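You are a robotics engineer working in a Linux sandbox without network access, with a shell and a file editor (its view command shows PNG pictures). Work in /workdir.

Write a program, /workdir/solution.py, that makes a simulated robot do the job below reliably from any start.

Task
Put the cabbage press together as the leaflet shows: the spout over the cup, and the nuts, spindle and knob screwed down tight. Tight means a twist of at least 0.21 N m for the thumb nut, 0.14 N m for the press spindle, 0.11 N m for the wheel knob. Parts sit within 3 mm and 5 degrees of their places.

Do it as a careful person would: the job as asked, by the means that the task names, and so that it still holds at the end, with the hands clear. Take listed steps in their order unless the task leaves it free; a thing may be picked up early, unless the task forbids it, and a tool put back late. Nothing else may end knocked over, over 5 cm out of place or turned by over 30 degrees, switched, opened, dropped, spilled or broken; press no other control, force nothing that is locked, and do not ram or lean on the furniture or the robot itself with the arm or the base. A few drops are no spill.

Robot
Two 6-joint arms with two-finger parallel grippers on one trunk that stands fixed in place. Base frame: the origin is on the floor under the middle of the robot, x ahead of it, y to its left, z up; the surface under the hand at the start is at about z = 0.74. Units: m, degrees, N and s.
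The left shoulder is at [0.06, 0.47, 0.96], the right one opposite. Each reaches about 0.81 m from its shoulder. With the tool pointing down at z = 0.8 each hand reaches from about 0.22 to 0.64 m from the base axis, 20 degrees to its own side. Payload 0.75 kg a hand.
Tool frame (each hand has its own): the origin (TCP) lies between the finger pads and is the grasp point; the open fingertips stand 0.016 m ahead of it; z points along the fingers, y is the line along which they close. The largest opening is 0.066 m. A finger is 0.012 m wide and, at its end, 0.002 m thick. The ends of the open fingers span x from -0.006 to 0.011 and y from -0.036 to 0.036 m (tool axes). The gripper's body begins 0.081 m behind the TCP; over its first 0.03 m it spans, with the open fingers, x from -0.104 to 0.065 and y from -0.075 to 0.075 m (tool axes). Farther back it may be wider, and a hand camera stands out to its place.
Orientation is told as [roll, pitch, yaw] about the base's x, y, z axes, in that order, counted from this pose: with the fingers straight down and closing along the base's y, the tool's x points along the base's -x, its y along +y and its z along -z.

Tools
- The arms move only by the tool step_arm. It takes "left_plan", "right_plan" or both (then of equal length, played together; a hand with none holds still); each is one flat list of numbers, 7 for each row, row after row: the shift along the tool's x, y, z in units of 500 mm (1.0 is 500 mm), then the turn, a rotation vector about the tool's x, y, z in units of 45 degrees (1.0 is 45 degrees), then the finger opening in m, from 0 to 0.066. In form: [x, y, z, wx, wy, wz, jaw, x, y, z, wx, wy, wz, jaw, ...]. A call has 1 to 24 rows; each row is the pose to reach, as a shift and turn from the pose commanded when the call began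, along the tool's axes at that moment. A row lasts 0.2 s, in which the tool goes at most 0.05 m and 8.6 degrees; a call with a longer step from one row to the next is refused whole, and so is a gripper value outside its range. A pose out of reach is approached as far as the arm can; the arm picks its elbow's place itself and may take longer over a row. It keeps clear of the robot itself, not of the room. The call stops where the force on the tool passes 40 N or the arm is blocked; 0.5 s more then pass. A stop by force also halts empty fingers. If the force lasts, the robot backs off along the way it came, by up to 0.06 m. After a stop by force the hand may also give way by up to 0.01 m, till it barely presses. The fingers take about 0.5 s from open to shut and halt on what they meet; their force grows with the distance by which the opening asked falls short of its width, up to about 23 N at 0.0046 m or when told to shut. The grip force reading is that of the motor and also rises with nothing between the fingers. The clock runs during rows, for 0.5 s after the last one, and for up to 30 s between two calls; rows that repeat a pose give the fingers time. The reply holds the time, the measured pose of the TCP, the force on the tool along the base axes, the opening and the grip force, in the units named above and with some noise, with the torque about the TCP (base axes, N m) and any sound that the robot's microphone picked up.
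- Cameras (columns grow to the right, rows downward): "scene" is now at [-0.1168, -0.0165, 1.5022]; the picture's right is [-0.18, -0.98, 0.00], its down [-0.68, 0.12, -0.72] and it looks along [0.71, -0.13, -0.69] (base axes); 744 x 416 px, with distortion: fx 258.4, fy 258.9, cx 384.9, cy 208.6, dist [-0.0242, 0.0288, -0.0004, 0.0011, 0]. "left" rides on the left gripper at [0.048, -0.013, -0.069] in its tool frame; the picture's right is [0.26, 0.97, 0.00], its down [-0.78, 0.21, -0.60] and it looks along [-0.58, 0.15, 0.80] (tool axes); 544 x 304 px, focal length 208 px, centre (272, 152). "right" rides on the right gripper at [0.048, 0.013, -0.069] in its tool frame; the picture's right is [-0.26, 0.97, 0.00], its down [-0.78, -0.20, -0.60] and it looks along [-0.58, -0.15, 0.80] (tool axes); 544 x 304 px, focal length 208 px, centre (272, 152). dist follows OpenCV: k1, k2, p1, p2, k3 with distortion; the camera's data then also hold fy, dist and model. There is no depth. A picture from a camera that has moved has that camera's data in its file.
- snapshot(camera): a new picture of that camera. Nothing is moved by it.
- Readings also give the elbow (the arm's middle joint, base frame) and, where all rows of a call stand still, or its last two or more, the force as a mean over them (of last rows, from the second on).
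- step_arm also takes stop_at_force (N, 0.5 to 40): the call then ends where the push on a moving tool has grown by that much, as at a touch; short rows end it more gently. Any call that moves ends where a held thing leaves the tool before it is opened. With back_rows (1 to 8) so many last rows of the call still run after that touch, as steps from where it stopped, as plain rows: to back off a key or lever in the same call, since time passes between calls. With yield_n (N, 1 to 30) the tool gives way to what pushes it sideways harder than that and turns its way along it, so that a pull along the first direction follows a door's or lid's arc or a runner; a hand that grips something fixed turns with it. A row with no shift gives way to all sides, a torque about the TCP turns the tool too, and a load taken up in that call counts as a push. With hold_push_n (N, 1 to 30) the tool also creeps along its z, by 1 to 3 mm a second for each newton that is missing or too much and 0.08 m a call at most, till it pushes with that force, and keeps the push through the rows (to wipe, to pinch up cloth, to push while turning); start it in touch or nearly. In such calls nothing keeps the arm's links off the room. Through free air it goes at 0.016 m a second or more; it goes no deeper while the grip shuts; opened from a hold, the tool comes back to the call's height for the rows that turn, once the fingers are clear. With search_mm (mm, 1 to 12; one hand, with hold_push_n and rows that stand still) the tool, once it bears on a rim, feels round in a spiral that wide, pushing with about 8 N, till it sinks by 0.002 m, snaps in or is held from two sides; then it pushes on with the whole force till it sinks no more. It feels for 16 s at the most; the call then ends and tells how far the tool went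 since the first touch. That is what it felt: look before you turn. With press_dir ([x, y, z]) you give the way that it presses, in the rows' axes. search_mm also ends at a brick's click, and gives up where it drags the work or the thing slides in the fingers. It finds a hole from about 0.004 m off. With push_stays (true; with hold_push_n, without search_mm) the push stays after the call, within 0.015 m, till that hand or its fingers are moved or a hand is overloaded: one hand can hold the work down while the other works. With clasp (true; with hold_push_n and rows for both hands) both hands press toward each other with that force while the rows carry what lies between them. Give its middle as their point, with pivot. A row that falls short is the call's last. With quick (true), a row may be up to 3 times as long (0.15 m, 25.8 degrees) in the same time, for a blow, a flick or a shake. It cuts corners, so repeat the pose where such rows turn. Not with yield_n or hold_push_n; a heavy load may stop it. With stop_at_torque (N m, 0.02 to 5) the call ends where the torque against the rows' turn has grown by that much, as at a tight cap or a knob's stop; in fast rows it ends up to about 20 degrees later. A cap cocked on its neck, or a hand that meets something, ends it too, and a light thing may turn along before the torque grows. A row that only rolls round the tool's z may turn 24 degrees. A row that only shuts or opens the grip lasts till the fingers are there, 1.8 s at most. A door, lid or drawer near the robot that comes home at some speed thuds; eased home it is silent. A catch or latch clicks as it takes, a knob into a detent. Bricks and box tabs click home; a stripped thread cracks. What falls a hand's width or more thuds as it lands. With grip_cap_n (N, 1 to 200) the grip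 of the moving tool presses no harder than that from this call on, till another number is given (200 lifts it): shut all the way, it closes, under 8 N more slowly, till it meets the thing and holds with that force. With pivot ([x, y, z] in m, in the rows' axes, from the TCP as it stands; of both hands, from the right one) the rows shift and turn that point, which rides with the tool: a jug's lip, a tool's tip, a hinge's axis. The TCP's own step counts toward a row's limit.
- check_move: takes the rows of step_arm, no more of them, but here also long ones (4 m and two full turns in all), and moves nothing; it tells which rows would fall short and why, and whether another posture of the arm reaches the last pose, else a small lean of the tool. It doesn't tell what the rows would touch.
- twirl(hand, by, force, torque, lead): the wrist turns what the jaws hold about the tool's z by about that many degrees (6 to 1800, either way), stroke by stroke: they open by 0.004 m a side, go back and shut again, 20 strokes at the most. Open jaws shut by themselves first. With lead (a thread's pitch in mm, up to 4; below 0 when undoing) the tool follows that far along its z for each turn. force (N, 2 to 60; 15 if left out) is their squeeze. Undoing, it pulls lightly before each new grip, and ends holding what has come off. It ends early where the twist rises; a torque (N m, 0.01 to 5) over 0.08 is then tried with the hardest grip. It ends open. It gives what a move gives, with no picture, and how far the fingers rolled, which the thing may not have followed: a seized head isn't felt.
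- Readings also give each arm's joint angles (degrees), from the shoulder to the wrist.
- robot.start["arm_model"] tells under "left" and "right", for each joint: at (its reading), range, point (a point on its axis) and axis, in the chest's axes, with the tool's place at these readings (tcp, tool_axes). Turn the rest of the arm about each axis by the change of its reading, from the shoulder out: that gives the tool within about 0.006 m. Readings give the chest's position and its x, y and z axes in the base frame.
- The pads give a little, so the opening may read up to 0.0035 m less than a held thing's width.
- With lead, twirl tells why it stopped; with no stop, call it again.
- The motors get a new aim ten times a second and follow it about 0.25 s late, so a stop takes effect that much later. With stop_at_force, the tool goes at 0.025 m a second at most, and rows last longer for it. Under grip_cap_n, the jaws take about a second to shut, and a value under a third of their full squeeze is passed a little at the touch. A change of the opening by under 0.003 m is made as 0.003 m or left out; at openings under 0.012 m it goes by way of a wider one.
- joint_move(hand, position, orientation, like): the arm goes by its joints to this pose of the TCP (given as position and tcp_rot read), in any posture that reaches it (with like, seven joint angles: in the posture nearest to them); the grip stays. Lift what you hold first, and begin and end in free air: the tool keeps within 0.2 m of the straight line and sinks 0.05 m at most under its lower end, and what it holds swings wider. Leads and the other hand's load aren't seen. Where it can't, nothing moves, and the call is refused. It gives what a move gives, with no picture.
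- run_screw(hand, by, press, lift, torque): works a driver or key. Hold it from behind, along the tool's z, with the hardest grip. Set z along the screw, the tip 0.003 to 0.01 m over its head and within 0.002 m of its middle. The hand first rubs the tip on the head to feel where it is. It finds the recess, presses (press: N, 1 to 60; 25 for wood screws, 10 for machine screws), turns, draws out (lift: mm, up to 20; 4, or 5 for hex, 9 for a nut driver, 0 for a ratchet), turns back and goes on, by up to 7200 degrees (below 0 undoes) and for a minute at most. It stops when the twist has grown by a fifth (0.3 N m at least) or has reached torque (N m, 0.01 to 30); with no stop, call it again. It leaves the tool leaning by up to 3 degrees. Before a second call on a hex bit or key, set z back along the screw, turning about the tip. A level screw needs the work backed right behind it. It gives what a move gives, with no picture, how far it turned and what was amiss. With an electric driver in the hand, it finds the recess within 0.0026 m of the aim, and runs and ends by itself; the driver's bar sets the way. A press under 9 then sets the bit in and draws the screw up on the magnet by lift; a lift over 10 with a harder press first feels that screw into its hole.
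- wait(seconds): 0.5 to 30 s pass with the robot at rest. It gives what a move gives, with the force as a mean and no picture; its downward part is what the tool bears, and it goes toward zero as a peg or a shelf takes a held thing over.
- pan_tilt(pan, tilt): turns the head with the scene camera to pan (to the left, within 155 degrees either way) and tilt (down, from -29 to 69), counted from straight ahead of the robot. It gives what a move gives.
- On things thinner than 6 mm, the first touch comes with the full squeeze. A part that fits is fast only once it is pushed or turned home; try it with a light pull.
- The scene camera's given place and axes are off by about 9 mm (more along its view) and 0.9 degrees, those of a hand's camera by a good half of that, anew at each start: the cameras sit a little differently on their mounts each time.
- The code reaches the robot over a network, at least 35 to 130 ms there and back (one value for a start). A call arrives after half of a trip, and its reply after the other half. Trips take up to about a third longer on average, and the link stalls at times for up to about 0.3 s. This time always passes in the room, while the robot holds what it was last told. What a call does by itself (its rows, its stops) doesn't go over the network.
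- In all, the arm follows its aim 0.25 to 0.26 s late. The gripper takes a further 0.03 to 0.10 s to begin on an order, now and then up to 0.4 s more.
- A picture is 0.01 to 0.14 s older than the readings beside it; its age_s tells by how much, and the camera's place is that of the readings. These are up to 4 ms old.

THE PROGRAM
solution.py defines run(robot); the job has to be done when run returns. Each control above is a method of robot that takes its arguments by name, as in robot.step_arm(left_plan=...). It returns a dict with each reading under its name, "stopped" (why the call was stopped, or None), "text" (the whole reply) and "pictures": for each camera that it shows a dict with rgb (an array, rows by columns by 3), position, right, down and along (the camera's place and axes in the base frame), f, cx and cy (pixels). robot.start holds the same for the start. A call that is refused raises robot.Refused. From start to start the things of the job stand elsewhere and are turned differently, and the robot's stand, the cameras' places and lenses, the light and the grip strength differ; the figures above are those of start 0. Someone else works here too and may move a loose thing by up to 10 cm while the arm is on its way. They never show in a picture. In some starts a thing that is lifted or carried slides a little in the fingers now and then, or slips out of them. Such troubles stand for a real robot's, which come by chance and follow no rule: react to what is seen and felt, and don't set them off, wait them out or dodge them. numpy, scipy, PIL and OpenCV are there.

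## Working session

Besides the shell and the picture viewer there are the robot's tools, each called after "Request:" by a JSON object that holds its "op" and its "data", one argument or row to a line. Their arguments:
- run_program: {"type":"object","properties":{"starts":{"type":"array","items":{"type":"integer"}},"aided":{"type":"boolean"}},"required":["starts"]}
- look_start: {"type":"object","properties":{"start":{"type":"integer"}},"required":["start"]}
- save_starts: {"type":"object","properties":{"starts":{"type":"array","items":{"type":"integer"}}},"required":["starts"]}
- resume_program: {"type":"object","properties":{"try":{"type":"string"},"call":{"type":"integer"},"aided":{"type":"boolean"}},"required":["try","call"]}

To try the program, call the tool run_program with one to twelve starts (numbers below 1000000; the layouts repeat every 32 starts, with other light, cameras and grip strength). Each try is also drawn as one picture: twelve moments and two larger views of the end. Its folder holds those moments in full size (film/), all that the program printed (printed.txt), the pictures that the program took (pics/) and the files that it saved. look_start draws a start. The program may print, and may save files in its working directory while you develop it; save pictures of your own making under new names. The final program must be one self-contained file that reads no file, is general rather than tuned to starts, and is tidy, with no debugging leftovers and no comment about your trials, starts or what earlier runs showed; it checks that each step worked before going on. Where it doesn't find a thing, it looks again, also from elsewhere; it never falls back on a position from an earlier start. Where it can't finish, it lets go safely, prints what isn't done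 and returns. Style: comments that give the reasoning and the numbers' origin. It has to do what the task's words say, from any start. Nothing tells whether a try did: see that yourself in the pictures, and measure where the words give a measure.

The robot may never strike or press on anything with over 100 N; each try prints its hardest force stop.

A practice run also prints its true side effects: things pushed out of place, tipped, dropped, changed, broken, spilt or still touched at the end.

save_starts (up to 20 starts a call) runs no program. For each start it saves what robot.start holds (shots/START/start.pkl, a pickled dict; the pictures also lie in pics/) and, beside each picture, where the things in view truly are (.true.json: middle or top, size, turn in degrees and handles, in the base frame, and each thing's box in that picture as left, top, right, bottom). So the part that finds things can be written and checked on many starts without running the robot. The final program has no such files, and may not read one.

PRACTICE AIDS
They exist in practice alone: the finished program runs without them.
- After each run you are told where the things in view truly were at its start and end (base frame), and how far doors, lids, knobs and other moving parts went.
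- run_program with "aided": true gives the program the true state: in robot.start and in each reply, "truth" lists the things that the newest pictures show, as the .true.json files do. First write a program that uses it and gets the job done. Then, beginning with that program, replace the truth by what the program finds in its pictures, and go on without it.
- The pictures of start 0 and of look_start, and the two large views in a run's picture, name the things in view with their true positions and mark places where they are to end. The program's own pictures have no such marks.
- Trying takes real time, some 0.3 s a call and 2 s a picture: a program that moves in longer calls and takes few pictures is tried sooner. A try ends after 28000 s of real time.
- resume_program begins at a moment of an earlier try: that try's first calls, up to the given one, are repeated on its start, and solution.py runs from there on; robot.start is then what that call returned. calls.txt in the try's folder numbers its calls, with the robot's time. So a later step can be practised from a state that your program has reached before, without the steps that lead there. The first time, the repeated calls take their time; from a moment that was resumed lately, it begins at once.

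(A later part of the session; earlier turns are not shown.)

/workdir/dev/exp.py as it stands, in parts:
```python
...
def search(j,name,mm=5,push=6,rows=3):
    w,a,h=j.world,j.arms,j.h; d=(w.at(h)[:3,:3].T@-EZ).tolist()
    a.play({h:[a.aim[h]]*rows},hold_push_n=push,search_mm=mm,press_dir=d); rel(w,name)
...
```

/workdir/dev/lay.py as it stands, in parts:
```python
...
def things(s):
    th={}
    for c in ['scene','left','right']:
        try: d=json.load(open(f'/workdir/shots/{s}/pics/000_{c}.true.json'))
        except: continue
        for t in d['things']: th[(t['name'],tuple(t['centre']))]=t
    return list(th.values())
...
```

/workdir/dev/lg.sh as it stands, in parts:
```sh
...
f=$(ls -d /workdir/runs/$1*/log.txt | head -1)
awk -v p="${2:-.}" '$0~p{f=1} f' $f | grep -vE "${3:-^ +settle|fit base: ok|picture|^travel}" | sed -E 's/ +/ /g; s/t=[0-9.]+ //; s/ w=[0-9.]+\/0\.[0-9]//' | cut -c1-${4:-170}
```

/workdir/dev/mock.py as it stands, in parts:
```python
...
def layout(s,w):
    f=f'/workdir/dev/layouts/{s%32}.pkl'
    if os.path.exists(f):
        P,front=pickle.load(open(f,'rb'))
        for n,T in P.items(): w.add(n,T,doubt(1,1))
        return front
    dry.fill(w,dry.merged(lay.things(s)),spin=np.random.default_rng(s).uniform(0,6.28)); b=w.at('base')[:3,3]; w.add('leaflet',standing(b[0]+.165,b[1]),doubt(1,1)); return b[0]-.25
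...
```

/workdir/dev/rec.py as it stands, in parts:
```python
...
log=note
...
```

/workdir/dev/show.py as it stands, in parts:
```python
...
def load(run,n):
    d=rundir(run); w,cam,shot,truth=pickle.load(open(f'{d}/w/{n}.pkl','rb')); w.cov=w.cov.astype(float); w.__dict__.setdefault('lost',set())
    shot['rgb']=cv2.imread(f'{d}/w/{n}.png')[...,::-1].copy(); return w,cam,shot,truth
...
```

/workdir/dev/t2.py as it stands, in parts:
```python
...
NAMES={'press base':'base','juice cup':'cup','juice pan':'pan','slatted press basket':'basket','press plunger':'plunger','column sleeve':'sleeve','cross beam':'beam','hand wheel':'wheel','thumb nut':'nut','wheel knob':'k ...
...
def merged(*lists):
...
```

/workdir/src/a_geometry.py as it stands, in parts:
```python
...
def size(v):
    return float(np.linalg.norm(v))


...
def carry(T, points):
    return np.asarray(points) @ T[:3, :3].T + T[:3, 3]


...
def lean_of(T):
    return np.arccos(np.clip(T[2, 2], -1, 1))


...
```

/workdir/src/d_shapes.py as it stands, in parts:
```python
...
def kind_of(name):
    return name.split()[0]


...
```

```bash
cd /workdir; for spec in 134:2142,2152 131:603,613 131:1714,1724 128:386,396 128:2258,2268 135:1319,1328 129:955,964; do s=${spec%:*}; echo == $spec; sed -n "${spec#*:}p" runs/055_start$s/log.txt | grep -E "#" | sed -E 's/ +/ /g; s/ t=[0-9.]+//; s/STOP.*/STOP/; s/ w=[0-9.]+\/[0-9.]+//g' | cut -c1-200; done
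```

```text
== 134:2142,2152
 #555 L n=1 p=[461.6 79.5 830. ] F=[-8.3, 8.6, 4.8] R n=1 p=[443.8 -90. 811.2] F=[-6.2, -4.7, 3.2] 
 #556 L n=20 p=[474.5 11.1 830.4] F=[-8.2, 24.2, 1.6] R n=20 p=[ 437.6 -156.5 811.6] F=[6.4, 18.0, -1.3] 
 #557 L n=3 p=[471.4 5.2 830.6] F=[-4.5, 22.9, 1.0] R n=3 p=[ 438.7 -163.6 811.8] F=[-12.3, 11.0, -0.5] 
 #558 L n=3 p=[467.5 0.9 830.6] F=[-1.8, 19.9, -0.1] R n=3 p=[ 441.7 -169.2 811.6] F=[-18.6, 8.4, 0.4] 
 #559 L n=3 p=[464.5 -1.9 830.6] F=[0.2, 25.9, 2.7] R n=3 p=[ 445.8 -172.7 811.5] F=[-28.3, 6.0, 6.5] 
 #560 L n=3 p=[462. -3.6 830.2] F=[1.2, -3.1, 0.5] R n=3 p=[ 451.2 -174.8 811.4] F=[3.8, -0.5, 1.0] STOP
== 131:603,613
 #190 L n=1 p=[547.2 97.7 800. ] F=[7.3, -3.9, 0.1] R n=1 p=[548.2 -74.5 813.5] F=[-12.7, -8.9, 4.5] 
 #191 L n=24 p=[458.6 62. 801.6] F=[18.9, -5.6, -0.6] R n=24 p=[ 445.4 -114.2 814.3] F=[19.1, 12.5, -0.5] 
 #192 L n=8 p=[423.9 47.2 801.8] F=[19.3, -6.0, -0.9] R n=8 p=[ 405.8 -130.4 814.4] F=[13.8, 11.5, -1.0] 
 #193 L n=3 p=[417.9 44.3 801.9] F=[18.1, -0.5, 0.1] R n=3 p=[ 400.6 -133.2 814.3] F=[14.7, 15.9, -0.5] 
 #194 L n=3 p=[413. 42.1 801.9] F=[20.4, -0.8, -0.2] R n=3 p=[ 398.1 -135.8 814.4] F=[-2.0, 6.9, 0.5] 
 #195 L n=3 p=[412. 41.8 801.9] F=[27.0, -3.3, -2.4] R n=3 p=[ 398.4 -136. 814.3] F=[-17.1, -3.1, 6.4] 
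== 131:1714,1724
 #524 L n=1 p=[409.1 38.3 832.3] F=[-5.5, 8.8, 3.1] R n=1 p=[ 399.2 -133.2 821.2] F=[-5.5, -4.9, 4.2] 
 #525 L n=11 p=[418.2 15.9 831.3] F=[-7.3, 23.9, 2.3] R n=11 p=[ 397.4 -154.5 820.9] F=[4.3, 17.0, -1.3] 
 #526 L n=3 p=[416.3 8.9 831.6] F=[-1.7, 22.1, 1.3] R n=3 p=[ 398.5 -162.5 820.9] F=[-10.1, 10.8, 0.4] 
 #527 L n=3 p=[414. 7.9 831.7] F=[3.7, 18.4, -1.3] R n=3 p=[ 399.8 -163.9 820.7] F=[-22.0, 3.7, 5.6] 
 #528 L n=2 p=[411.1 7.6 831.4] F=[10.4, 12.3, -1.7] R n=2 p=[ 401. -164.7 820.3] F=[-32.6, -2.1, 10.8] 
 #529 L n=2 p=[409.5 7.3 831.4] F=[-0.2, -1.9, -0.3] R n=2 p=[ 403.2 -165.1 820.5] F=[1.0, -2.4, 2.0] STOP
== 128:386,396
 #112 L n=1 p=[544.2 95.6 801.1] F=[-7.4, 5.6, 3.7] R n=1 p=[544.3 -75.7 810.4] F=[-9.4, -6.9, 4.4] 
 #113 L n=24 p=[444.5 77. 800.8] F=[17.0, -7.9, 0.3] R n=24 p=[437. -96.2 811.6] F=[15.6, 10.1, -0.7] 
 #114 L n=6 p=[412.8 70.8 800.6] F=[17.6, -6.2, -1.1] R n=6 p=[ 403.3 -103.1 811.5] F=[13.7, 8.1, 0.0] 
 #115 L n=2 p=[408.6 70.6 800.5] F=[18.1, -5.5, -0.9] R n=2 p=[ 400.4 -103.6 811.6] F=[10.8, 8.8, 0.4] 
 #116 L n=2 p=[406.7 69.9 800.5] F=[15.1, -0.8, 0.1] R n=2 p=[ 398.3 -104.9 811.6] F=[-1.4, 5.5, -0.2] 
 #117 L n=2 p=[406.9 69.9 800.4] F=[16.3, 2.0, -0.9] R n=2 p=[ 398.7 -104.9 811.4] F=[-8.0, -0.9, 2.9] 
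== 128:2258,2268
 #661 L n=1 p=[407.2 16.1 811.8] F=[-6.8, 6.3, 3.5] R n=1 p=[ 402.9 -155.6 820.4] F=[-5.7, -4.8, 3.3] 
 #662 L n=11 p=[421.2 7.3 808.7] F=[-22.0, 13.5, 5.4] R n=11 p=[ 424.5 -152.2 818.2] F=[-21.0, -11.1, 3.0] 
 #663 L n=3 p=[428.7 6.5 808.7] F=[-22.8, 11.8, 5.6] R n=3 p=[ 438.9 -152. 817.6] F=[-22.0, -10.9, 5.0] 
 #664 L n=2 p=[430.1 6. 808.7] F=[-27.8, 13.8, 7.5] R n=2 p=[ 440.7 -151.8 817.5] F=[-14.7, -9.1, 3.4] 
 #665 L n=2 p=[433.7 5.3 808.5] F=[-28.3, 13.4, 8.6] R n=2 p=[ 443.9 -151.7 817. ] F=[-1.3, -2.9, -0.5] 
 #666 L n=3 p=[433.4 5.3 808.6] F=[-24.2, 5.5, 4.7] R n=3 p=[ 443.9 -151.4 817. ] F=[10.3, 4.9, -7.1] 
== 135:1319,1328
 #314 L n=1 p=[449.7 197.4 812.4] F=[-5.9, 5.1, 5.7] R n=1 p=[452.2 27.8 811.1] F=[-5.2, -5.7, 3.5] 
 #315 L n=19 p=[403.4 147.8 812.9] F=[11.3, 5.1, -4.8] R n=19 p=[389.3 -26.2 816.3] F=[14.7, 18.1, -3.6] 
 #316 L n=3 p=[396.2 139.4 812.2] F=[17.2, 4.3, -7.0] R n=3 p=[382.4 -34.3 814.8] F=[10.7, 18.2, -3.2] 
 #317 L n=3 p=[389.6 136.2 812.4] F=[19.4, 3.5, -6.8] R n=3 p=[380.6 -37.6 814.5] F=[-5.5, 5.4, 1.1] 
 #318 L n=3 p=[389.6 136.5 812.4] F=[23.1, -0.3, -10.4] R n=3 p=[381.2 -36.8 811.4] F=[-16.8, -6.2, 7.0] 
== 129:955,964
 #216 L n=1 p=[494. 95.2 801.4] F=[-2.4, 3.2, 4.9] R n=1 p=[493.9 -75.4 811.1] F=[-6.7, -5.9, 4.6] 
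 #217 L n=15 p=[480.9 64.9 801.9] F=[-3.6, 13.5, 3.5] R n=15 p=[ 461.8 -106.6 811.7] F=[14.4, 17.0, -0.8] 
 #218 L n=3 p=[479.6 60.2 801.9] F=[-0.5, 14.7, 1.3] R n=3 p=[ 459.6 -111. 811.8] F=[-2.4, 12.4, 0.7] 
 #219 L n=3 p=[478.3 57. 801.9] F=[13.7, 7.2, -0.1] R n=3 p=[ 459.4 -114. 811.4] F=[-13.5, 5.2, 0.9] 
 #220 L n=3 p=[477.6 57.6 801.7] F=[26.2, -2.1, -9.7] R n=3 p=[ 460.3 -113.7 811.3] F=[-29.0, -5.3, 10.1] 
```

```bash
cd /workdir; ls dev; cat dev/mock.py; cat dev/dry.py; ls runs/055_start135 | head -30
```

```text
__pycache__
aimerr.py
ba.py
bench.py
calw.py
col.py
det.py
det2.py
dry.py
err.py
err2.py
exp.py
fing.py
fric.py
geo.py
guard.py
inhand.py
lag.py
lags.py
lay.py
layouts_new
lg.sh
mock.py
mont.py
proto.py
rec.py
sag.py
shape.py
show.py
showfit.py
stick.py
stick2.py
t1.py
t2.py
t3.py
t4.py
why.py
xl.py
zoom.py
"""mock.py LAYOUT.. : the job on a kinematic stand-in, with fits replaced by the truth. Finds crashes and planning dead ends."""
import sys; sys.path[:0]=['/workdir/dev','/workdir/src']
from rec import *
import n_job,i_eyes,m_search
from n_job import *
import dry,lay,traceback,json
class Refused(Exception): pass
def layout(s,w):
    f=f'/workdir/dev/layouts/{s%32}.pkl'
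    if os.path.exists(f):
        P,front=pickle.load(open(f,'rb'))
        for n,T in P.items(): w.add(n,T,doubt(1,1))
        return front
    dry.fill(w,dry.merged(lay.things(s)),spin=np.random.default_rng(s).uniform(0,6.28)); b=w.at('base')[:3,3]; w.add('leaflet',standing(b[0]+.165,b[1]),doubt(1,1)); return b[0]-.25
class Robot:
    Refused=Refused
    def __init__(s,n):
        s.start=pickle.load(open(f'/workdir/shots/{n%32}/start.pkl','rb')); w=World(s.start); s.front=layout(n,w); s.T={k:w.at(k) for k in w.parts()}
        s.q={h:w.joints[h].copy() for h in HANDS}; s.cmd={h:tool_at(h,s.q[h]+sag(h,s.q[h],0)) for h in HANDS}; s.open=dict.fromkeys(HANDS,.066); s.held=dict.fromkeys(HANDS); s.on=set(); s.t=0; s.M=dict.fromkeys(HANDS,0.); s.wind={}; s.worst=(1,''); s.events=[]
    def reading(s,stopped=None):
        r=dict(time_s=round(s.t,1),stopped=stopped,text=stopped or '')
        for h in HANDS:
            T=tool_at(h,s.q[h]); r[h+'_position']=T[:3,3]; r[h+'_tcp_rot']=Rotation.from_matrix(T[:3,:3]@FINGERS_DOWN).as_euler('xyz',degrees=True)
            r.update({h+'_ft_force':[0,0,0],h+'_moment':[0,0,s.M[h]],h+'_gripper_width':s.open[h],h+'_gripper_force':33 if s.held[h] else 0,h+'_joint angles':[0]*7})
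        return r
    def seat(s,n): return s.T['base']@pose(np.multiply(SEATS[n].place,MM))
    def go(s,h,T):
        c,sp=joints_for(h,T); q=s.q[h]; A=tool_at(h,q)
        if joints_for(h,T)[0][4]<5*DEG: print('wrist straight')
        n=s.held[h][0] if s.held[h] else None
        for _ in range(3):
            g=sag(h,q,WEIGHT.get(kind_of(n or 'x'),0)); f=FRICTION+LOADED_FRICTION*abs(g); q=np.clip(s.q[h],c-g-f,c-g+f)
        d=q[5]-s.q[h][5]; s.q[h]=q; B=tool_at(h,q)
        if n and n!='base':
            if n in s.on and kind_of(n) in THREADS:
                th=THREADS[kind_of(n)]; z=s.T[n][2,3]-d/2/np.pi*th.pitch*MM; lo=s.seat(n)[2,3]-th.length*MM
                s.wind[n]=s.wind.get(n,0)+max(lo-z,0)/MM/th.pitch*360; s.T[n][2,3]=max(z,lo); s.M[h]=.14+min(.45,.026*s.wind[n])
            else:
                s.T[n]=B@s.held[h][1]; near=size((s.T[n]-s.seat(n))[:2,3])<6*MM; lo=s.seat(n)[2,3] if near else resting(n,s.T[n])[2,3]-(0.004 if n=='spindle' else 0)
                if s.T[n][2,3]<lo and B[2,3]<A[2,3]+1e-4:
                    B=shifted(B,(lo-s.T[n][2,3])*EZ); s.q[h]=joints_for(h,B)[0]; s.T[n]=B@s.held[h][1]
    def jaw(s,h,j):
        T=tool_at(h,s.q[h])
        if s.held[h] and j>s.open[h]:
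            n=s.held[h][0]; s.held[h]=None
            if n!='base' and n not in s.on:
                if size((s.T[n]-s.seat(n))[:2,3])<3*MM: s.T[n]=pose(s.seat(n)[:3,3],about(2,yaw_of(s.T[n]))); s.on.add(n)
                else: s.T[n]=pose((*s.T[n][:2,3],0),about(2,yaw_of(s.T[n]) if n!='spindle' else np.arctan2(s.T[n][1,2],s.T[n][0,2])))@resting(n,s.T[n])
        if not s.held[h]:
            if j<s.open[h]:
                ys=np.linspace(-s.open[h]/2,s.open[h]/2,133)
                for z in (.008,.011):
                  for x in (0,.002,-.002):
                    P=carry(T,np.c_[0*ys+x,ys,0*ys+z])
                    for n,U in s.T.items():
                        if s.held[h]: break
                        ins=np.min([so.distance(carry(inverse(U@so.frame),P)) for so in SHAPES[kind_of(n)]],0)<0
                        if n=='base': ins=np.min([so.distance(carry(inverse(U@so.frame),carry(T,np.c_[0*ys+x,ys,0*ys+z-.006]))) for so in SHAPES['base']],0)<0
                        if ins.any() and np.ptp(ys[ins])>j:
                            post=abs(carry(inverse(s.T['base']),T[:3,3])[2]-.07)<.04 and (n=='base' or 'sleeve' in n and n in s.on)
                            s.open[h]=np.ptp(ys[ins])+.0003; s.held[h]=('base',T[:3,3]-post_of(h,s.T['base'])) if post else (n,inverse(T)@U)
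                            if n in s.on and kind_of(n) not in THREADS and not post: s.on.remove(n)
            if not s.held[h]: s.open[h]=j
    def step_arm(s,left_plan=None,right_plan=None,**o):
        plans={h:np.reshape(p,(-1,7)) for h,p in (('left',left_plan),('right',right_plan)) if p is not None}; c0=dict(s.cmd); s.t+=.7
        for h,p in plans.items():
            assert len(p)<=24; Ts=[np.eye(4)]+[pose(r[:3]*.5,turn(r[3:6]*45*DEG)) for r in p]
            for A,B in zip(Ts,Ts[1:]):
                d=step_between(A,B)
                if size(d[:3])>.0501 or size(d[3:])>(24 if size(d[:3])<.001 else 8.61)*DEG: raise Refused(f'row too long {d}')
        for k in range(len(next(iter(plans.values())))):
            s.t+=.2
            for h,p in plans.items():
                r=p[k]; s.cmd[h]=c0[h]@pose(r[:3]*.5,turn(r[3:6]*45*DEG)); s.go(h,s.cmd[h]); s.jaw(h,r[6])
                if not s.held[h] or k%2==0:
                    g=Room(None,h,{n:T for n,T in s.T.items() if not(s.held[h] and (n==s.held[h][0] or s.held[h][0]=='base' and n in s.on))}).gaps(arm_cloud(h,s.q[h],s.open[h]))
                    if g<s.worst[0]: s.worst=(float(g),f't={s.t:.0f}')
            if all(s.held[h] and s.held[h][0]=='base' for h in HANDS):
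                l,r=(tool_at(h,s.q[h])[:3,3]-s.held[h][1] for h in HANDS); B=standing(*(l+r)[:2]/2,np.arctan2(*(l-r)[1::-1])-np.pi/2); D=B@inverse(s.T['base'])
                for n in s.on: s.T[n]=D@s.T[n]
                s.T['base']=B
        return s.reading()
    def joint_move(s,hand,position,orientation,like=None):
        s.cmd[hand]=pose(position,Rotation.from_euler('xyz',orientation,degrees=True).as_matrix()@FINGERS_DOWN); s.go(hand,s.cmd[hand]); s.t+=.9; return s.reading()
    def pan_tilt(s,**k): return s.reading()
def picture(s,camera): s.arms.robot.t+=.2; return None
def fit(s,camera,pic,name):
    w,R=s.world,s.arms.robot
    if name in HANDS or name not in R.T: return None
    if camera!='scene':
        p=carry(inverse(w.at(camera+' camera')),carry(w.at(name),MIDDLE[kind_of(name)]))
        if p[2]<0 or abs(p[0]/p[2])>1.5 or abs(p[1]/p[2])>1.: return None
    if size((R.T[name]-w.at(name))[:3,3])>.02: return False
    w.loosen(name,doubt(1,1)); w.assume(name,None,R.T[name],np.eye(6),[.1*MM]*3+[.1*DEG]*3)
    for h in HANDS: w.offsets[h]*=0; w.slop[h]*=0
    w.poses[name]=inverse(w.at(w.parents[name]))@R.T[name]; return True
def survey(s):
    R=s.arms.robot; s.world.cov*=1e-6
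    for n,T in R.T.items(): s.world.add(n,T.copy(),doubt(1,1))
    for h in HANDS: s.arms.play({h:s.arms.line(h,shifted(s.arms.aim[h],max(1.06-s.arms.aim[h][2,3],0)*EZ))}); s.arms.play({h:s.arms.line(h,PARK[h])})
    return R.front
def refind(s,*a):
    R=s.arms.robot
    for n,T in R.T.items():
        if n in s.world.poses and s.world.parents[n] is None: s.world.add(n,T.copy(),doubt(1,1))
    for h in HANDS: s.arms.travel(h,PARK[h])
    s.world.lost.clear()
Eyes.picture,Eyes.fit,Search.survey,Search.update=picture,fit,survey,refind
def one(n,verbose=False,hook=None):
    R=Robot(n); S['quiet']=not verbose; j=Job(R); acts=[]; act=j.act; t0=time.process_time()
    def rec(a):
        acts.append(f'>>({a.how[0][0,3]:.2f},{a.how[0][1,3]:.2f})' if a.what=='slide' else ('~' if a.what=='relay' else '')+f'{a.name[:2]}{a.name[-1]}:{a.how.hand[0]}{a.how.cost:.1f}')
        if hook: hook(R,j,a)
        return act(a)
    j.act=rec
    try: j.run(); end='done' if len(R.on)==12 else 'INCOMPLETE'
    except Trouble as t: end=f'TROUBLE {t}'
    except Exception: end='CRASH '+traceback.format_exc()[-900:]
    print(n,' '.join(acts),'|',end,f't={R.t:.0f} gap={R.worst[0]*1000:.0f}@{R.worst[1]} cpu={time.process_time()-t0:.0f}',flush=True)
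if __name__=='__main__':
    for n in sys.argv[1:]:
        if n!='-v': one(int(n),'-v' in sys.argv)
import sys; sys.path[:0]=['/workdir/dev','/workdir/src']
from rec import *
from g3_bench import *
from t2 import NAMES,tpose,merged
import lay
def fill(w,truths,sd=3,spin=None):
    sp=None
    for kind in('nut','sleeve'):
        ts=sorted([t for t in truths if NAMES.get(t['name'])==kind],key=lambda t:-t['centre'][1])
        for t,side in zip(ts,('left','right')): w.add(kind+' '+side,tpose(t),doubt(np.array([sd,sd,.2]),np.array([.1,.1,sd/2])))
    for t in truths:
        n=NAMES.get(t['name'])
        if n=='spindle' and spin is not None:
            sp=t
        elif n not in(None,'spindle','nut','sleeve'): w.add(n,tpose(t),doubt(np.array([sd,sd,.2]),np.array([.1,.1,sd/2])))
    if spin is not None and sp:
        best=None
        for a in spin+np.arange(0,6.28,.4):
            R=about(2,a)@about(1,sp['tilt']*DEG); T=pose(np.array(sp['centre'])-R[:,2]*.041,R); g=min(Room(w,floor=False).gaps(moved(T,SKIN['spindle'])),0.002)
            if best is None or g>best[0]: best=g,T
        w.add('spindle',best[1],doubt(3,5))
def dry(s,spin):
    st=pickle.load(open(f'/workdir/shots/{s}/start.pkl','rb')); w=World(st); tr=merged(lay.things(s)); fill(w,tr,spin=spin)
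    b=w.at('base')[:3,3]; w.add('leaflet',standing(b[0]+0.165,b[1]),doubt(10,2))
    for n in SEATS:
        if n not in w.poses: print(s,'missing',n); return
    B=Bench(w,b[0]-.25); todo=list(SEATS); out=f'{s} ({b[0]:.3f},{b[1]:.2f}):'; t0=time.time()
    for _ in range(40):
        if not todo and size(w.at('base')[:3,3]-b)<.035: break
        act=B.next_action(todo) if todo else B.way_home()
        if act is None: 
            out+=f' **NONE {todo[:1]}**'
            if not todo: break
            act=Action('put',todo[0],Move(0,'x',0,0,seat_stop(w,todo[0]).poses[0])); B.unfit=[]
        n,m=act.name,act.how
        if act.what=='slide': w.poses['base']=g=m[0]; out+=f' >>({g[0,3]:.2f},{g[1,3]:.2f})'
        elif act.what=='relay': w.poses[n]=m.goal; B.relays[n]+=1; out+=f' ~{n}:{m.hand[0]}{m.cost:.1f}'
        else:
            out+=f' {n[:2]}:{m.hand[0]}{m.cost:.1f}'; todo.remove(n)
            w.poses[n]=shifted(m.goal,-EZ*dict(nut=.007,spindle=.03,knob=.0075).get(kind_of(n),0)); w.attach(n,'base')
    print(out,f'[{time.time()-t0:.0f}s]',flush=True)
if __name__=='__main__':
    for s in sys.argv[1:]: dry(int(s),np.random.default_rng(int(s)).uniform(0,6.28))
calls.txt
ck0.pkl
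ck112.pkl
ck135.pkl
ck158.pkl
ck183.pkl
ck219.pkl
ck270.pkl
ck306.pkl
ck325.pkl
ck351.pkl
ck425.pkl
ck487.pkl
ck492.pkl
ck496.pkl
ck500.pkl
ck92.pkl
film
film.png
lag.pkl
layout.pkl
log.txt
pics
printed.txt
solution.py
w
```

```bash
cd /workdir; cat dev/lay.py | head -20; sed -n 1,25p dev/t2.py; cat dev/show.py; cat > dev/sum.py <<'E'
"""sum.py RUN [STARTS]: one paragraph per start"""
import sys,glob,re; sys.path[:0]=['/workdir/dev','/workdir/src']
from rec import *
from g3_bench import *
from t2 import NAMES,merged
import lay
def errs(d,s):
    if not os.path.exists(d+'/layout.pkl'): return 'NO SURVEY'
    P,front=pickle.load(open(d+'/layout.pkl','rb')); tr=merged(lay.things(s%32)); o=''; off=np.zeros(2)
    for n,T in P.items():
        c=[np.array(t['centre']) for t in tr if NAMES.get(t['name'])==kind_of(n)]
        if not c or n=='leaflet': continue
        m=carry(T,MIDDLE[kind_of(n)]*([0,0,1] if n=='pan' else 1)); e=min(size((m-x)[:2]) for x in c)
        if e>(.012 if n=='pan' else .008) or n[:3] in('sle','nut','cup','kno') and lean_of(T)>.2: o+=f' {n}:{e*1000:.0f}mm@({m[0]:.3f},{m[1]:.3f}) lean {lean_of(T)/DEG:.0f}'
    return f"front {front-P['base'][0,3]:.2f}"+o
for d in sorted(glob.glob(f'/workdir/runs/{sys.argv[1]}_start*'),key=lambda d:int(d.split('start')[1])):
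    s=int(d.split('start')[1])
    if sys.argv[2:] and str(s) not in sys.argv[2:]: continue
    o=''
    for k,l in enumerate(open(d+'/log.txt'),1):
        if l.startswith('SURVEYED'): o+=f'S{float(l.split()[2]):.0f} '
        elif l.startswith('ACTION'):
            m=re.match(r"ACTION (put|relay) ([a-z ]+) \('(.)\w+', np.float64\(([-\d.]+)",l)
            if m: o+=('~' if m[1]=='relay' else '')+f'{m[2][:3]}{m[2].split()[1][0].upper() if " " in m[2] else ""}:{m[3]}{m[4]} '
            else: o+='>>'+','.join('%.2f'%float(x) for x in re.findall(r'-?\d+\.\d*',l)[:2])+' '
        elif l.startswith('TROUBLE'): o+=f'[{k}: {l[8:58].strip()}] '
        m=re.search(r' t=([\d.]+)',l)
        if m: t=m[1]
    print(f'{s}/{s%32}',errs(d,s),'|',o,'t',t)
E
python3 dev/sum.py 055 | cut -d'|' -f1
```

```text
import json,numpy as np,cv2,sys
def things(s):
    th={}
    for c in ['scene','left','right']:
        try: d=json.load(open(f'/workdir/shots/{s}/pics/000_{c}.true.json'))
        except: continue
        for t in d['things']: th[(t['name'],tuple(t['centre']))]=t
    return list(th.values())
if __name__=='__main__':
    S=330; W=int(1.0*S);H=int(0.62*S); M=np.full((H*7,W*5,3),255,np.uint8)
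    col={'juice cup':(200,200,0),'juice pan':(120,120,120),'slatted press basket':(40,100,160),'press plunger':(80,160,220),'column sleeve':(0,0,0),'cross beam':(0,140,0),'hand wheel':(0,0,220),'thumb nut':(0,190,230),'press spindle':(255,0,255),'wheel knob':(0,0,0),'press base':(0,140,0),'peg board':(80,160,220),'press leaflet':(255,150,150)}
    for s in range(32):
        im=M[s//5*H:s//5*H+H,s%5*W:s%5*W+W]; P=lambda x,y:(int((0.6-y)*S),int((0.82-x)*S))
        for sy in(.47,-.47): cv2.circle(im,P(.06,sy),int(.6*S),(255,200,150),1)
        for t in things(s):
            n=t['name']; x,y,z=t['centre']; a=np.radians(t['yaw']); u=np.array([np.cos(a),np.sin(a)]); v=u[::-1]*[-1,1]; c=np.array([x,y]); w,d,h=t['size']
            if n in('cross beam','press base','peg board','press leaflet'): cv2.polylines(im,[np.array([P(*(c+i*u*w/2+j*v*d/2)) for i,j in((1,1),(1,-1),(-1,-1),(-1,1))])],True,col[n],1)
            else: cv2.circle(im,P(x,y),int(w/2*S),col.get(n,(220,220,220)),-1 if w<.05 else 2)
        cv2.putText(im,str(s),(3,14),0,.5,(0,0,0)); cv2.rectangle(im,(0,0),(W-1,H-1),(0,0,0),1)
    cv2.imwrite('/workdir/v/a.png',M)
import sys; sys.path[:0]=['/workdir/dev','/workdir/src']
from f_sight import *
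from proto import balance,drawe,mont,up
import geo,pickle,time
NAMES={'press base':'base','juice cup':'cup','juice pan':'pan','slatted press basket':'basket','press plunger':'plunger','column sleeve':'sleeve','cross beam':'beam','hand wheel':'wheel','thumb nut':'nut','wheel knob':'knob','peg board':'board','press spindle':'spindle'}
def tpose(t):
    n=t['name']; x,y,z=t['centre']; a=t['yaw']*DEG
    if n=='press base': return standing(x,y,a+np.pi/2)@pose((0.026,0,0))
    if n=='juice pan': return standing(x,y,a)@pose((0,0.0095,0))@pose(axes=turn(-np.pi/2*EZ))
    return standing(x,y,a,t['foot_top_z'][0])
def fill(w,truths,sd=3):
    for t in truths:
        n=NAMES.get(t['name'])
        if n in(None,'spindle'): continue
        if n in('nut','sleeve'): n+=' 2' if n+' 1' in w.poses else ' 1'
        w.add(n,tpose(t),doubt(np.array([sd,sd,.2]),np.array([.1,.1,sd/2])))
if __name__=='__main__':
  run=sys.argv[1]; L=pickle.load(open(f'runs/{run}/log.pkl','rb')); st=pickle.load(open(f"shots/{int(run.split('start')[1])%32}/start.pkl",'rb'))
  w=World(st); fill(w,geo.truths(run)); t0=time.time()
  for k,(what,r,c) in enumerate(L):
    if 'left_position' in r: w.update(r)
    if what[0]=='snap' and what[1]!='scene' and what[2]!='leaflet':
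        p=r['pictures'][what[1]]; pic=Picture(p,balance(p)); o=''
        for n in ['base']+[n for n in w.parts() if n!='base']:
            f=Fit(w,what[1]+' camera',pic,n).run()
"""show.py RUN N [N...] : draws the model (as the filter had it before the picture, or after fits with -f) over pictures"""
import sys,glob; sys.path[:0]=['/workdir/dev','/workdir/src']
from rec import *
from i_eyes import *
from mont import mont,up
def rundir(r): return sorted(glob.glob(f'/workdir/runs/{r}*'))[0]
def load(run,n):
    d=rundir(run); w,cam,shot,truth=pickle.load(open(f'{d}/w/{n}.pkl','rb')); w.cov=w.cov.astype(float); w.__dict__.setdefault('lost',set())
    shot['rgb']=cv2.imread(f'{d}/w/{n}.png')[...,::-1].copy(); return w,cam,shot,truth
def overlay(w,cam,shot,s=2,names=None,im=None):
    pic=Picture(shot); im=up(shot['rgb'],s) if im is None else im
    for n in names if names is not None else w.parts()+list(HANDS):
        e=Edges(pic,w.at(cam+' camera'),w.solids(n),w.scenery(cam+' camera',n),4)
        for u in e.at: cv2.circle(im,tuple(((u+0.5)*s-0.5).round().astype(int)),1,(255,0,255) if n not in HANDS else (0,255,255),-1)
    return im
if __name__=='__main__':
    a=[x for x in sys.argv[1:] if not x.startswith('-')]; ims=[]; s=1.5 if len(a)>3 else 2
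    for n in a[1:]:
        w,cam,shot,_=load(a[0],n)
        im=up(shot['rgb'],s) if '-r' in sys.argv or cam+' camera' not in w.poses else overlay(w,cam,shot,s)
        cv2.putText(im,f'{n} {cam}',(4,16),0,.55,(255,255,0),2); ims.append(im)
    mont(ims,min(2,len(ims)))
128/0 front -0.26 spindle:8mm@(0.640,-0.060) lean 96 
129/1 front -0.25 spindle:392mm@(0.256,-0.037) lean 73 
130/2 front -0.26 spindle:10mm@(0.604,-0.216) lean 82 pan:15mm@(0.397,0.296) lean 0 
131/3 front -0.26 
134/6 front -0.26 beam:31mm@(0.567,-0.147) lean 0 spindle:490mm@(0.682,0.155) lean 88 pan:13mm@(0.426,0.269) lean 0 
135/7 front -0.30 board:10mm@(0.523,-0.129) lean 0 sleeve left:9mm@(0.514,-0.070) lean 0 sleeve right:9mm@(0.522,-0.125) lean 0 spindle:11mm@(0.604,-0.193) lean 81 pan:12mm@(0.339,0.485) lean 0 beam:8mm@(0.375,-0.141) lean 0 nut right:326mm@(0.601,-0.191) lean 0 plunger:8mm@(0.284,-0.071) lean 0 wheel:9mm@(0.278,-0.185) lean 0 
```

```bash
cd /workdir; for s in 129 134 135; do echo == $s; awk '/SURVEYED/{exit} /picture/{p=$1 $3} /prove (spindle|nut|beam)/{print p,$0}' runs/055_start$s/log.txt | sed -E 's/ +/ /g; s/prove //' | awk '{split($0,a,"q="); if (substr(a[2],1,4)+0>0.4) print}' | cut -c1-90; done
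```

```text
== 129
#36right beam: q=0.77 d=0.77 c=0.73 n=172 [ 0.441 -0.255 0.74 ] 90
#42left spindle: q=0.45 d=0.45 c=0.53 n=72 [0.271 0.012 0.751] -100
#42left spindle: q=0.41 d=0.41 c=0.56 n=70 [0.284 0.007 0.751] -120
#42left spindle: q=0.48 d=0.48 c=0.49 n=63 [ 0.239 -0.074 0.75 ] 59
#42left spindle: q=0.43 d=0.43 c=0.51 n=73 [0.266 0.012 0.75 ] -99
#42left spindle: q=0.48 d=0.48 c=0.47 n=63 [ 0.239 -0.076 0.749] 59
#42left nut left: q=0.89 d=0.89 c=0.77 n=46 [ 0.261 -0.038 0.74 ] 0
#46right spindle: q=0.41 d=0.41 c=0.52 n=69 [ 0.371 -0.053 0.751] -180
#52right spindle: q=0.46 d=0.46 c=0.55 n=72 [ 0.369 -0.039 0.75 ] -160
#52right spindle: q=0.45 d=0.45 c=0.56 n=72 [ 0.372 -0.054 0.75 ] -179
#52right spindle: q=0.41 d=0.41 c=0.56 n=75 [ 0.362 -0.026 0.75 ] -140
#52right spindle: q=0.44 d=0.44 c=0.55 n=73 [ 0.372 -0.054 0.749] -180
#52right spindle: q=0.44 d=0.44 c=0.54 n=77 [ 0.368 -0.036 0.75 ] -160
#54right spindle: q=0.45 d=0.45 c=0.65 n=73 [ 0.348 -0.015 0.75 ] -120
#54right spindle: q=0.46 d=0.46 c=0.61 n=72 [ 0.361 -0.025 0.75 ] -140
#54right spindle: q=0.43 d=0.43 c=0.59 n=75 [ 0.371 -0.058 0.749] 179
#54right nut right: q=0.96 d=0.96 c=0.59 n=49 [ 0.326 -0.054 0.74 ] 0
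#90right spindle: q=0.44 d=0.44 c=0.20 n=59 [ 0.309 -0.039 0.751] 180
#90right spindle: q=0.44 d=0.44 c=0.12 n=55 [ 0.22 -0.055 0.751] 20
#95left spindle: q=0.56 d=0.56 c=0.18 n=85 [ 0.222 -0.022 0.748] -21
== 134
#31right beam: q=0.58 d=0.58 c=0.50 n=149 [ 0.568 -0.135 0.74 ] 85
#31right beam: q=0.50 d=0.50 c=0.72 n=158 [ 0.57 -0.117 0.74 ] 85
#31right nut left: q=0.93 d=0.93 c=0.81 n=38 [ 0.503 -0.199 0.74 ] 0
#35left spindle: q=0.46 d=0.46 c=0.68 n=44 [0.719 0.124 0.749] 141
#35left spindle: q=0.52 d=0.52 c=0.61 n=49 [0.64 0.169 0.75 ] -20
#35left spindle: q=0.52 d=0.52 c=0.49 n=40 [0.728 0.14 0.751] 160
#39right nut right: q=0.42 d=0.42 c=0.20 n=49 [ 0.48 -0.281 0.74 ] 0
#41right nut right: q=0.95 d=0.95 c=0.63 n=45 [ 0.503 -0.199 0.74 ] 0
== 135
#32right nut left: q=0.50 d=0.50 c=0.62 n=42 [ 0.601 -0.183 0.74 ] 0
#37left beam: q=0.89 d=0.89 c=0.00 n=142 [ 0.375 -0.138 0.739] 87
#37left beam: q=0.89 d=0.89 c=0.00 n=142 [ 0.374 -0.138 0.738] 88
#39left spindle: q=0.42 d=0.42 c=0.63 n=69 [0.555 0.095 0.75 ] 80
#39left spindle: q=0.45 d=0.45 c=0.57 n=72 [0.571 0.095 0.75 ] 99
#39left spindle: q=0.43 d=0.43 c=0.63 n=73 [0.587 0.1 0.75 ] 120
#39left nut right: q=0.95 d=0.95 c=0.39 n=45 [0.563 0.137 0.74 ] 0
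#41right beam: q=0.57 d=0.57 c=0.67 n=163 [ 0.373 -0.139 0.74 ] 88
#45left spindle: q=0.46 d=0.46 c=0.00 n=46 [0.276 0.071 0.75 ] -122
#45left spindle: q=0.46 d=0.46 c=0.00 n=41 [ 0.227 -0.01 0.75 ] 60
#45left spindle: q=0.45 d=0.45 c=0.00 n=50 [0.26 0.077 0.75 ] -100
#68left spindle: q=0.50 d=0.50 c=0.04 n=74 [0.206 0.023 0.752] 0
#68left spindle: q=0.48 d=0.48 c=0.04 n=72 [0.206 0.039 0.752] -164
#68left spindle: q=0.44 d=0.44 c=0.01 n=75 [0.218 0.055 0.75 ] -40
#88left spindle: q=0.42 d=0.42 c=0.59 n=73 [ 0.257 -0.019 0.75 ] 100
#88left spindle: q=0.45 d=0.45 c=0.60 n=73 [ 0.273 -0.014 0.75 ] 118
#88left spindle: q=0.49 d=0.49 c=0.53 n=75 [ 0.242 -0.018 0.75 ] 80
#88left spindle: q=0.45 d=0.45 c=0.59 n=72 [ 0.256 -0.018 0.75 ] 99
#88left spindle: q=0.47 d=0.47 c=0.63 n=72 [ 0.273 -0.013 0.751] 119
#88left spindle: q=0.47 d=0.47 c=0.52 n=74 [ 0.242 -0.019 0.75 ] 80
#90left spindle: q=0.41 d=0.41 c=0.53 n=75 [0.296 0.022 0.75 ] -179
#90left spindle: q=0.44 d=0.44 c=0.63 n=73 [0.292 0.038 0.75 ] -160
#90left spindle: q=0.41 d=0.41 c=0.54 n=73 [0.292 0.008 0.75 ] 160
#92right spindle: q=1.07 d=1.07 c=0.47 n=56 [ 0.613 -0.23 0.75 ] 102
#92right spindle: q=0.73 d=0.73 c=0.47 n=50 [ 0.592 -0.14 0.75 ] -80
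#92right spindle: q=0.52 d=0.52 c=0.38 n=61 [ 0.58 -0.146 0.75 ] -59
```

```bash
cd /workdir; cat > dev/prv.py <<'E'
import sys,glob,re,collections; sys.path[:0]=['/workdir/dev','/workdir/src']
from rec import *
from g3_bench import *
from t2 import NAMES,merged
import lay
R=collections.defaultdict(lambda:([],[]))
for d in sum((sorted(glob.glob(f'/workdir/runs/{r}_start*')) for r in sys.argv[1:]),[]):
    s=int(d.split('start')[1]); tr=merged(lay.things(s%32)); best={}
    for l in open(d+'/log.txt'):
        if l.startswith('SURVEYED'): break
        if 'picture' in l: p=l.split()[0]
        m=re.search(r'prove ([a-z ]+): q=([\d.]+) d=([\d.]+) c=([\d.]+) n=(\d+) \[(.*)\] (-?\d+)',l)
        if m:
            k=kind_of(m[1]); x=np.array(m[6].split(),float); a=int(m[7])*DEG
            if k=='spindle' and x[2]>.745: x=x+.041*np.array([np.cos(a),np.sin(a),0])
            if k=='base': x=x-[.026,0,0]
            e=min([size((x-t['centre'])[:2]) for t in tr if NAMES.get(t['name'])==k],default=0)
            key=p,k,e<(.017 if k in('pan','spindle') else .012); best[key]=max(best.get(key,(0,)),(float(m[3]),float(m[4]),s))
    for (p,k,ok),v in best.items(): R[k][ok].append((*v,p))
for k,(f,t) in R.items(): print(k,'TRUE',' '.join(f'{a:.2f}/{b:.1f}'+(f'({s}{p})' if a<.65 or b<.15 else '') for a,b,s,p in sorted(t)),' FALSE',' '.join(f'{a:.2f}/{b:.1f}' for a,b,*_ in sorted(f)[::-1][:6]))
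E
python3 dev/prv.py 055; cd dev; python3 show.py 055_start135 37 41 45 32 -r
```

```text
base TRUE 0.72/0.4 0.79/0.5 0.85/0.4 0.86/0.5  FALSE 0.78/0.4 0.77/0.4
leaflet TRUE 0.74/0.8 0.77/0.7 0.78/0.8 0.79/0.6 0.81/0.6 0.82/0.8  FALSE 
board TRUE 0.62/0.7(135#32) 0.64/0.8(131#33) 0.67/0.6 0.73/0.7 0.76/0.5 0.80/0.8  FALSE 0.27/0.3 0.24/0.7 0.21/0.2 0.19/0.4
sleeve TRUE 0.64/0.4(130#30) 0.72/0.6 0.75/0.3 0.86/0.6 0.97/0.5 1.00/0.6  FALSE 0.54/0.1
spindle TRUE 0.65/0.5 0.75/0.4 0.98/0.5 1.07/0.5  FALSE 1.05/0.7 0.85/0.4 0.72/0.5 0.56/0.2 0.52/0.6 0.50/0.0
basket TRUE 0.70/0.6 0.74/0.6 0.78/0.7 0.82/0.6 0.82/0.7 0.82/0.7  FALSE 
pan TRUE 0.34/0.9(128#38) 0.38/0.9(128#50) 0.44/0.9(128#36) 0.52/0.9(129#34) 0.70/0.6 0.71/0.9 0.81/0.6 0.82/0.9 0.87/0.7  FALSE 0.11/0.9 0.11/0.7 0.10/0.8 0.10/0.6 0.10/0.5 0.10/0.4
beam TRUE 0.57/0.7(135#41) 0.70/0.7 0.74/0.2 0.77/0.7 0.77/0.9 0.89/0.0(135#37)  FALSE 0.58/0.5 0.57/0.4 0.27/0.0
wheel TRUE 0.84/0.6 0.86/0.5 0.88/0.6 0.91/0.6 0.92/0.6 0.92/0.7  FALSE 0.18/0.3 0.16/0.2 0.15/0.2 0.13/0.3
plunger TRUE 0.65/0.6 0.67/0.3 0.67/0.5 0.74/0.0(130#54) 0.78/0.6 0.80/0.6 0.84/0.6 0.88/0.0(131#33) 0.88/0.0(131#39) 0.89/0.1(134#31)  FALSE 0.32/0.4
cup TRUE 0.55/0.0(131#39) 0.58/0.8(134#35) 0.61/0.0(131#33) 0.62/0.8(131#41) 0.80/0.2 0.89/0.8 0.92/0.8 0.94/0.8  FALSE 0.26/0.6 0.26/0.2 0.24/0.6 0.21/0.2
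nut TRUE 0.82/0.7 0.85/0.0(131#33) 0.86/0.0(131#39) 0.89/0.8 0.91/0.9 0.92/0.5 0.93/0.7 0.93/0.8 0.95/0.4 0.95/0.6 0.95/0.8 0.96/0.6 0.97/0.5  FALSE 0.50/0.6 0.42/0.2
knob TRUE 0.78/0.9 0.86/0.9 0.89/0.5 0.89/0.5 0.92/0.9 0.94/0.3  FALSE 
```

View /workdir/v/a.png

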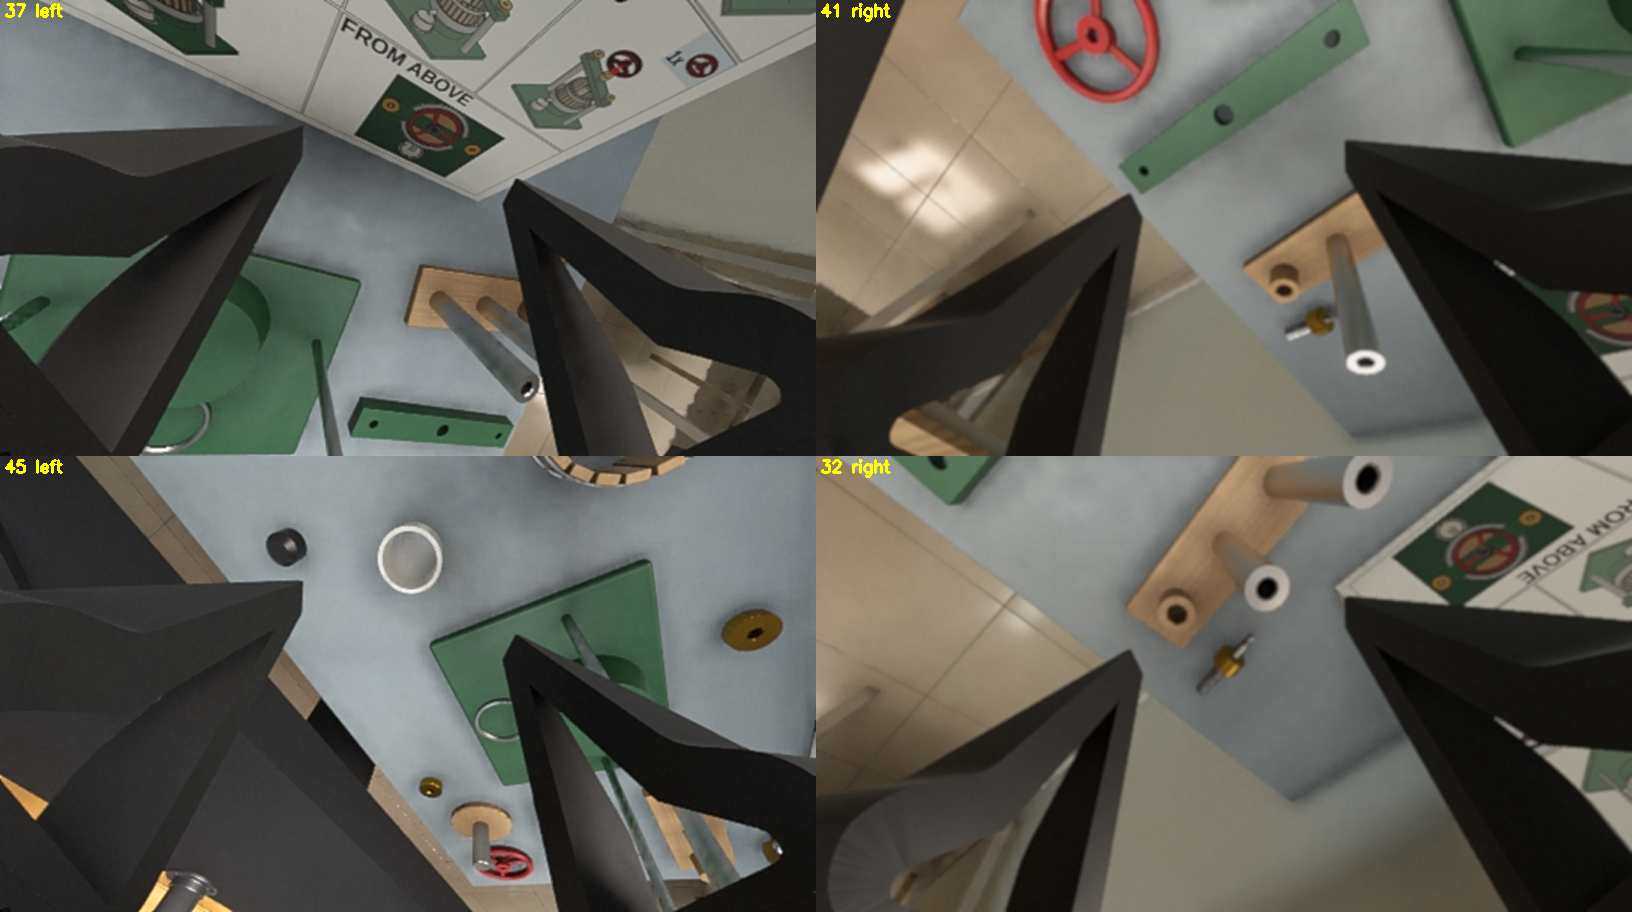

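```bash
cd /workdir; f(){ sed -n "$2p" runs/055_start$1/log.txt | grep -vE "${3:-TRUTH (blue|red|purple|yellow)}" | sed -E 's/ +/ /g; s/t=[0-9.]+ //; s/(settle [a-z]+ \[[^]]*\] [0-9.]+).*/\1/' | cut -c1-${4:-150}; }; f 129 1120,1137; grep -E "fit sleeve left|prove sleeve" runs/055_start129/log.txt | head -12 | sed -E 's/ +/ /g'; echo; f 130 687,692; f 130 931,951; f 130 1328,1333; f 130 2290,2304 "fit (cup|pan|bas[k]|plu|sle|nut|beam)"
```

```text
ACTION put sleeve left ('right', np.float64(1.8), array([0.469, 0.059, 0.754]), 'tilt', 40) t 537.6
travel right [ 0.573 -0.229 0.885] spare 1.4 rows 17
 #265 R n=23 p=[ 575.3 -230.6 886.4] F=[-15.5, -2.0, 0.1] w=32.9/0.1 
 #266 picture right
 fit sleeve left: ok q=0.43 n=78 sur=7 step=[-2.5 -0.5 -0.3 0. -0.1 0.3]
 settle right [ -6.1 7.6 -20.8] 0.8
 #267 R n=2 p=[ 570.7 -223.1 867.1] F=[0.9, 0.0, 2.6] w=32.9/0.0 
 settle right [-0.6 0.2 -1.1] 0.5
 #268 picture right
 fit sleeve left: NO q=0.19 n=84 sur=1 step=[-0.3 0. -0.1 0. -0.1 0. ]
 fit sleeve left: ok q=0.54 n=99 sur=20 step=[-3.4 20.9 0.8 -0.2 0.1 0.1]
 settle right [ -5.6 27.8 -19.2] 0.6
 #269 R n=3 p=[ 564.9 -195.3 845.9] F=[-14.9, -4.1, 1.9] w=32.9/0.1 
 settle right [ 0.2 -0.1 1.5] 0.2
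 #270 picture right
 fit sleeve left: ok q=0.54 n=90 sur=4 step=[-0.8 -0.2 -0.2 0.1 -0.2 -0.2]
 #271 R n=1 p=[ 566.1 -194.9 846.4] F=[-14.4, -5.4, 1.2] w=0.0/25.7 
TROUBLE the grip on the sleeve left is 0 mm wide
 prove sleeve left: q=0.57 d=0.57 c=0.52 n=61 [ 0.57 -0.214 0.74 ] 0
 prove sleeve right: q=0.75 d=0.75 c=0.35 n=74 [ 0.565 -0.215 0.751] -107
 fit sleeve left: out of sight
 fit sleeve left: out of sight
 fit sleeve left: out of sight
 fit sleeve left: out of sight
 fit sleeve left: out of sight
 fit sleeve left: out of sight
 fit sleeve left: out of sight
 fit sleeve left: out of sight
 fit sleeve left: out of sight
 fit sleeve left: out of sight

ACTION relay nut right ('right', np.float64(0.6), array([ 0.317, -0.149, 0.74 ]), 'tilt', 0) t 326.6
travel right [ 0.309 -0.019 0.799] spare 14.1 rows 15
 #203 R n=14 p=[308. -19.1 799.2] F=[-5.0, -8.8, 2.7] w=42.9/0.1 
 #204 picture right
 fit nut right: NO q=0.00 n=85 sur=0 step=[ 0. -0. 0. -0. 0. -0.]
TROUBLE the nut right is not where it was
ACTION put sleeve left ('right', np.float64(1.2), array([0.362, 0.096, 0.754]), 'tilt', 30) t 422.3
travel right [ 0.524 -0.123 0.887] spare 1.3 rows 13
 #268 R n=16 p=[ 524.5 -118.8 889.6] F=[-9.0, -8.1, 0.7] w=34.0/0.1 
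 #269 picture right
 fit sleeve left: ok q=0.75 n=88 sur=2 step=[-0.2 -1.1 0.5 -0. -0.1 0.2]
 settle right [ 4. -3.7 -21.6] 0.7
 #270 R n=2 p=[ 528.8 -123. 867. ] F=[0.6, 0.6, 3.3] w=34.0/0.0 
 settle right [-0.2 1.2 0.7] 0.2
 #271 picture right
 fit sleeve left: ok q=0.75 n=100 sur=1 step=[-0.4 0. 0.2 0. -0.1 -0. ]
 settle right [ 4.4 2.5 -18.5] 0.2
 #272 R n=2 p=[ 533.7 -119.7 849.7] F=[-8.1, -6.8, 1.1] w=34.0/0.0 
 settle right [-0.2 -0.8 -1.3] 0.1
 #273 picture right
 fit sleeve left: ok q=0.70 n=109 sur=1 step=[-0.5 0.1 0.1 0. -0.1 0.1]
 #274 R n=1 p=[ 535.8 -119.7 849.6] F=[-6.1, -5.0, 2.4] w=18.8/32.7 
 #275 R n=4 p=[ 535.7 -118.7 890.5] F=[-0.2, 1.9, -7.6] w=18.8/32.6 
 #276 picture right
 fit sleeve left: ok q=0.81 n=100 sur=1 step=[ 1.6 0.3 -0.4 0. -0.8 -0.1]
 in hand [ 2. -0.7 0.7 0.2 -0.6 -0.4]
TROUBLE the sleeve left lies badly in the hand
ACTION put nut left ('left', np.float64(0.4), array([0.363, 0.098, 0.898]), 'tilt', 0) t 548.9
travel left [0.406 0.24 0.799] spare 3.9 rows 15
 #367 L n=21 p=[406.6 241.7 797.1] F=[2.0, -1.5, 3.6] w=43.3/0.0 
 #368 picture left
 fit nut left: out of sight
TROUBLE the nut left is not where it was
ACTION slide base [ 0.36 -0.02 0.74] t 983.7
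travel left [0.333 0.105 0.859] spare 2.0 rows 17
 #621 L n=22 p=[332.4 107.4 855.2] F=[-4.2, 7.9, 2.3] w=35.9/0.1 
 #622 picture left
 fit base: NO q=0.09 n=18 sur=0 step=[ 0.4 -0.1 0.3 0. -0.1 -0. ]
TROUBLE the press is not where it was
```

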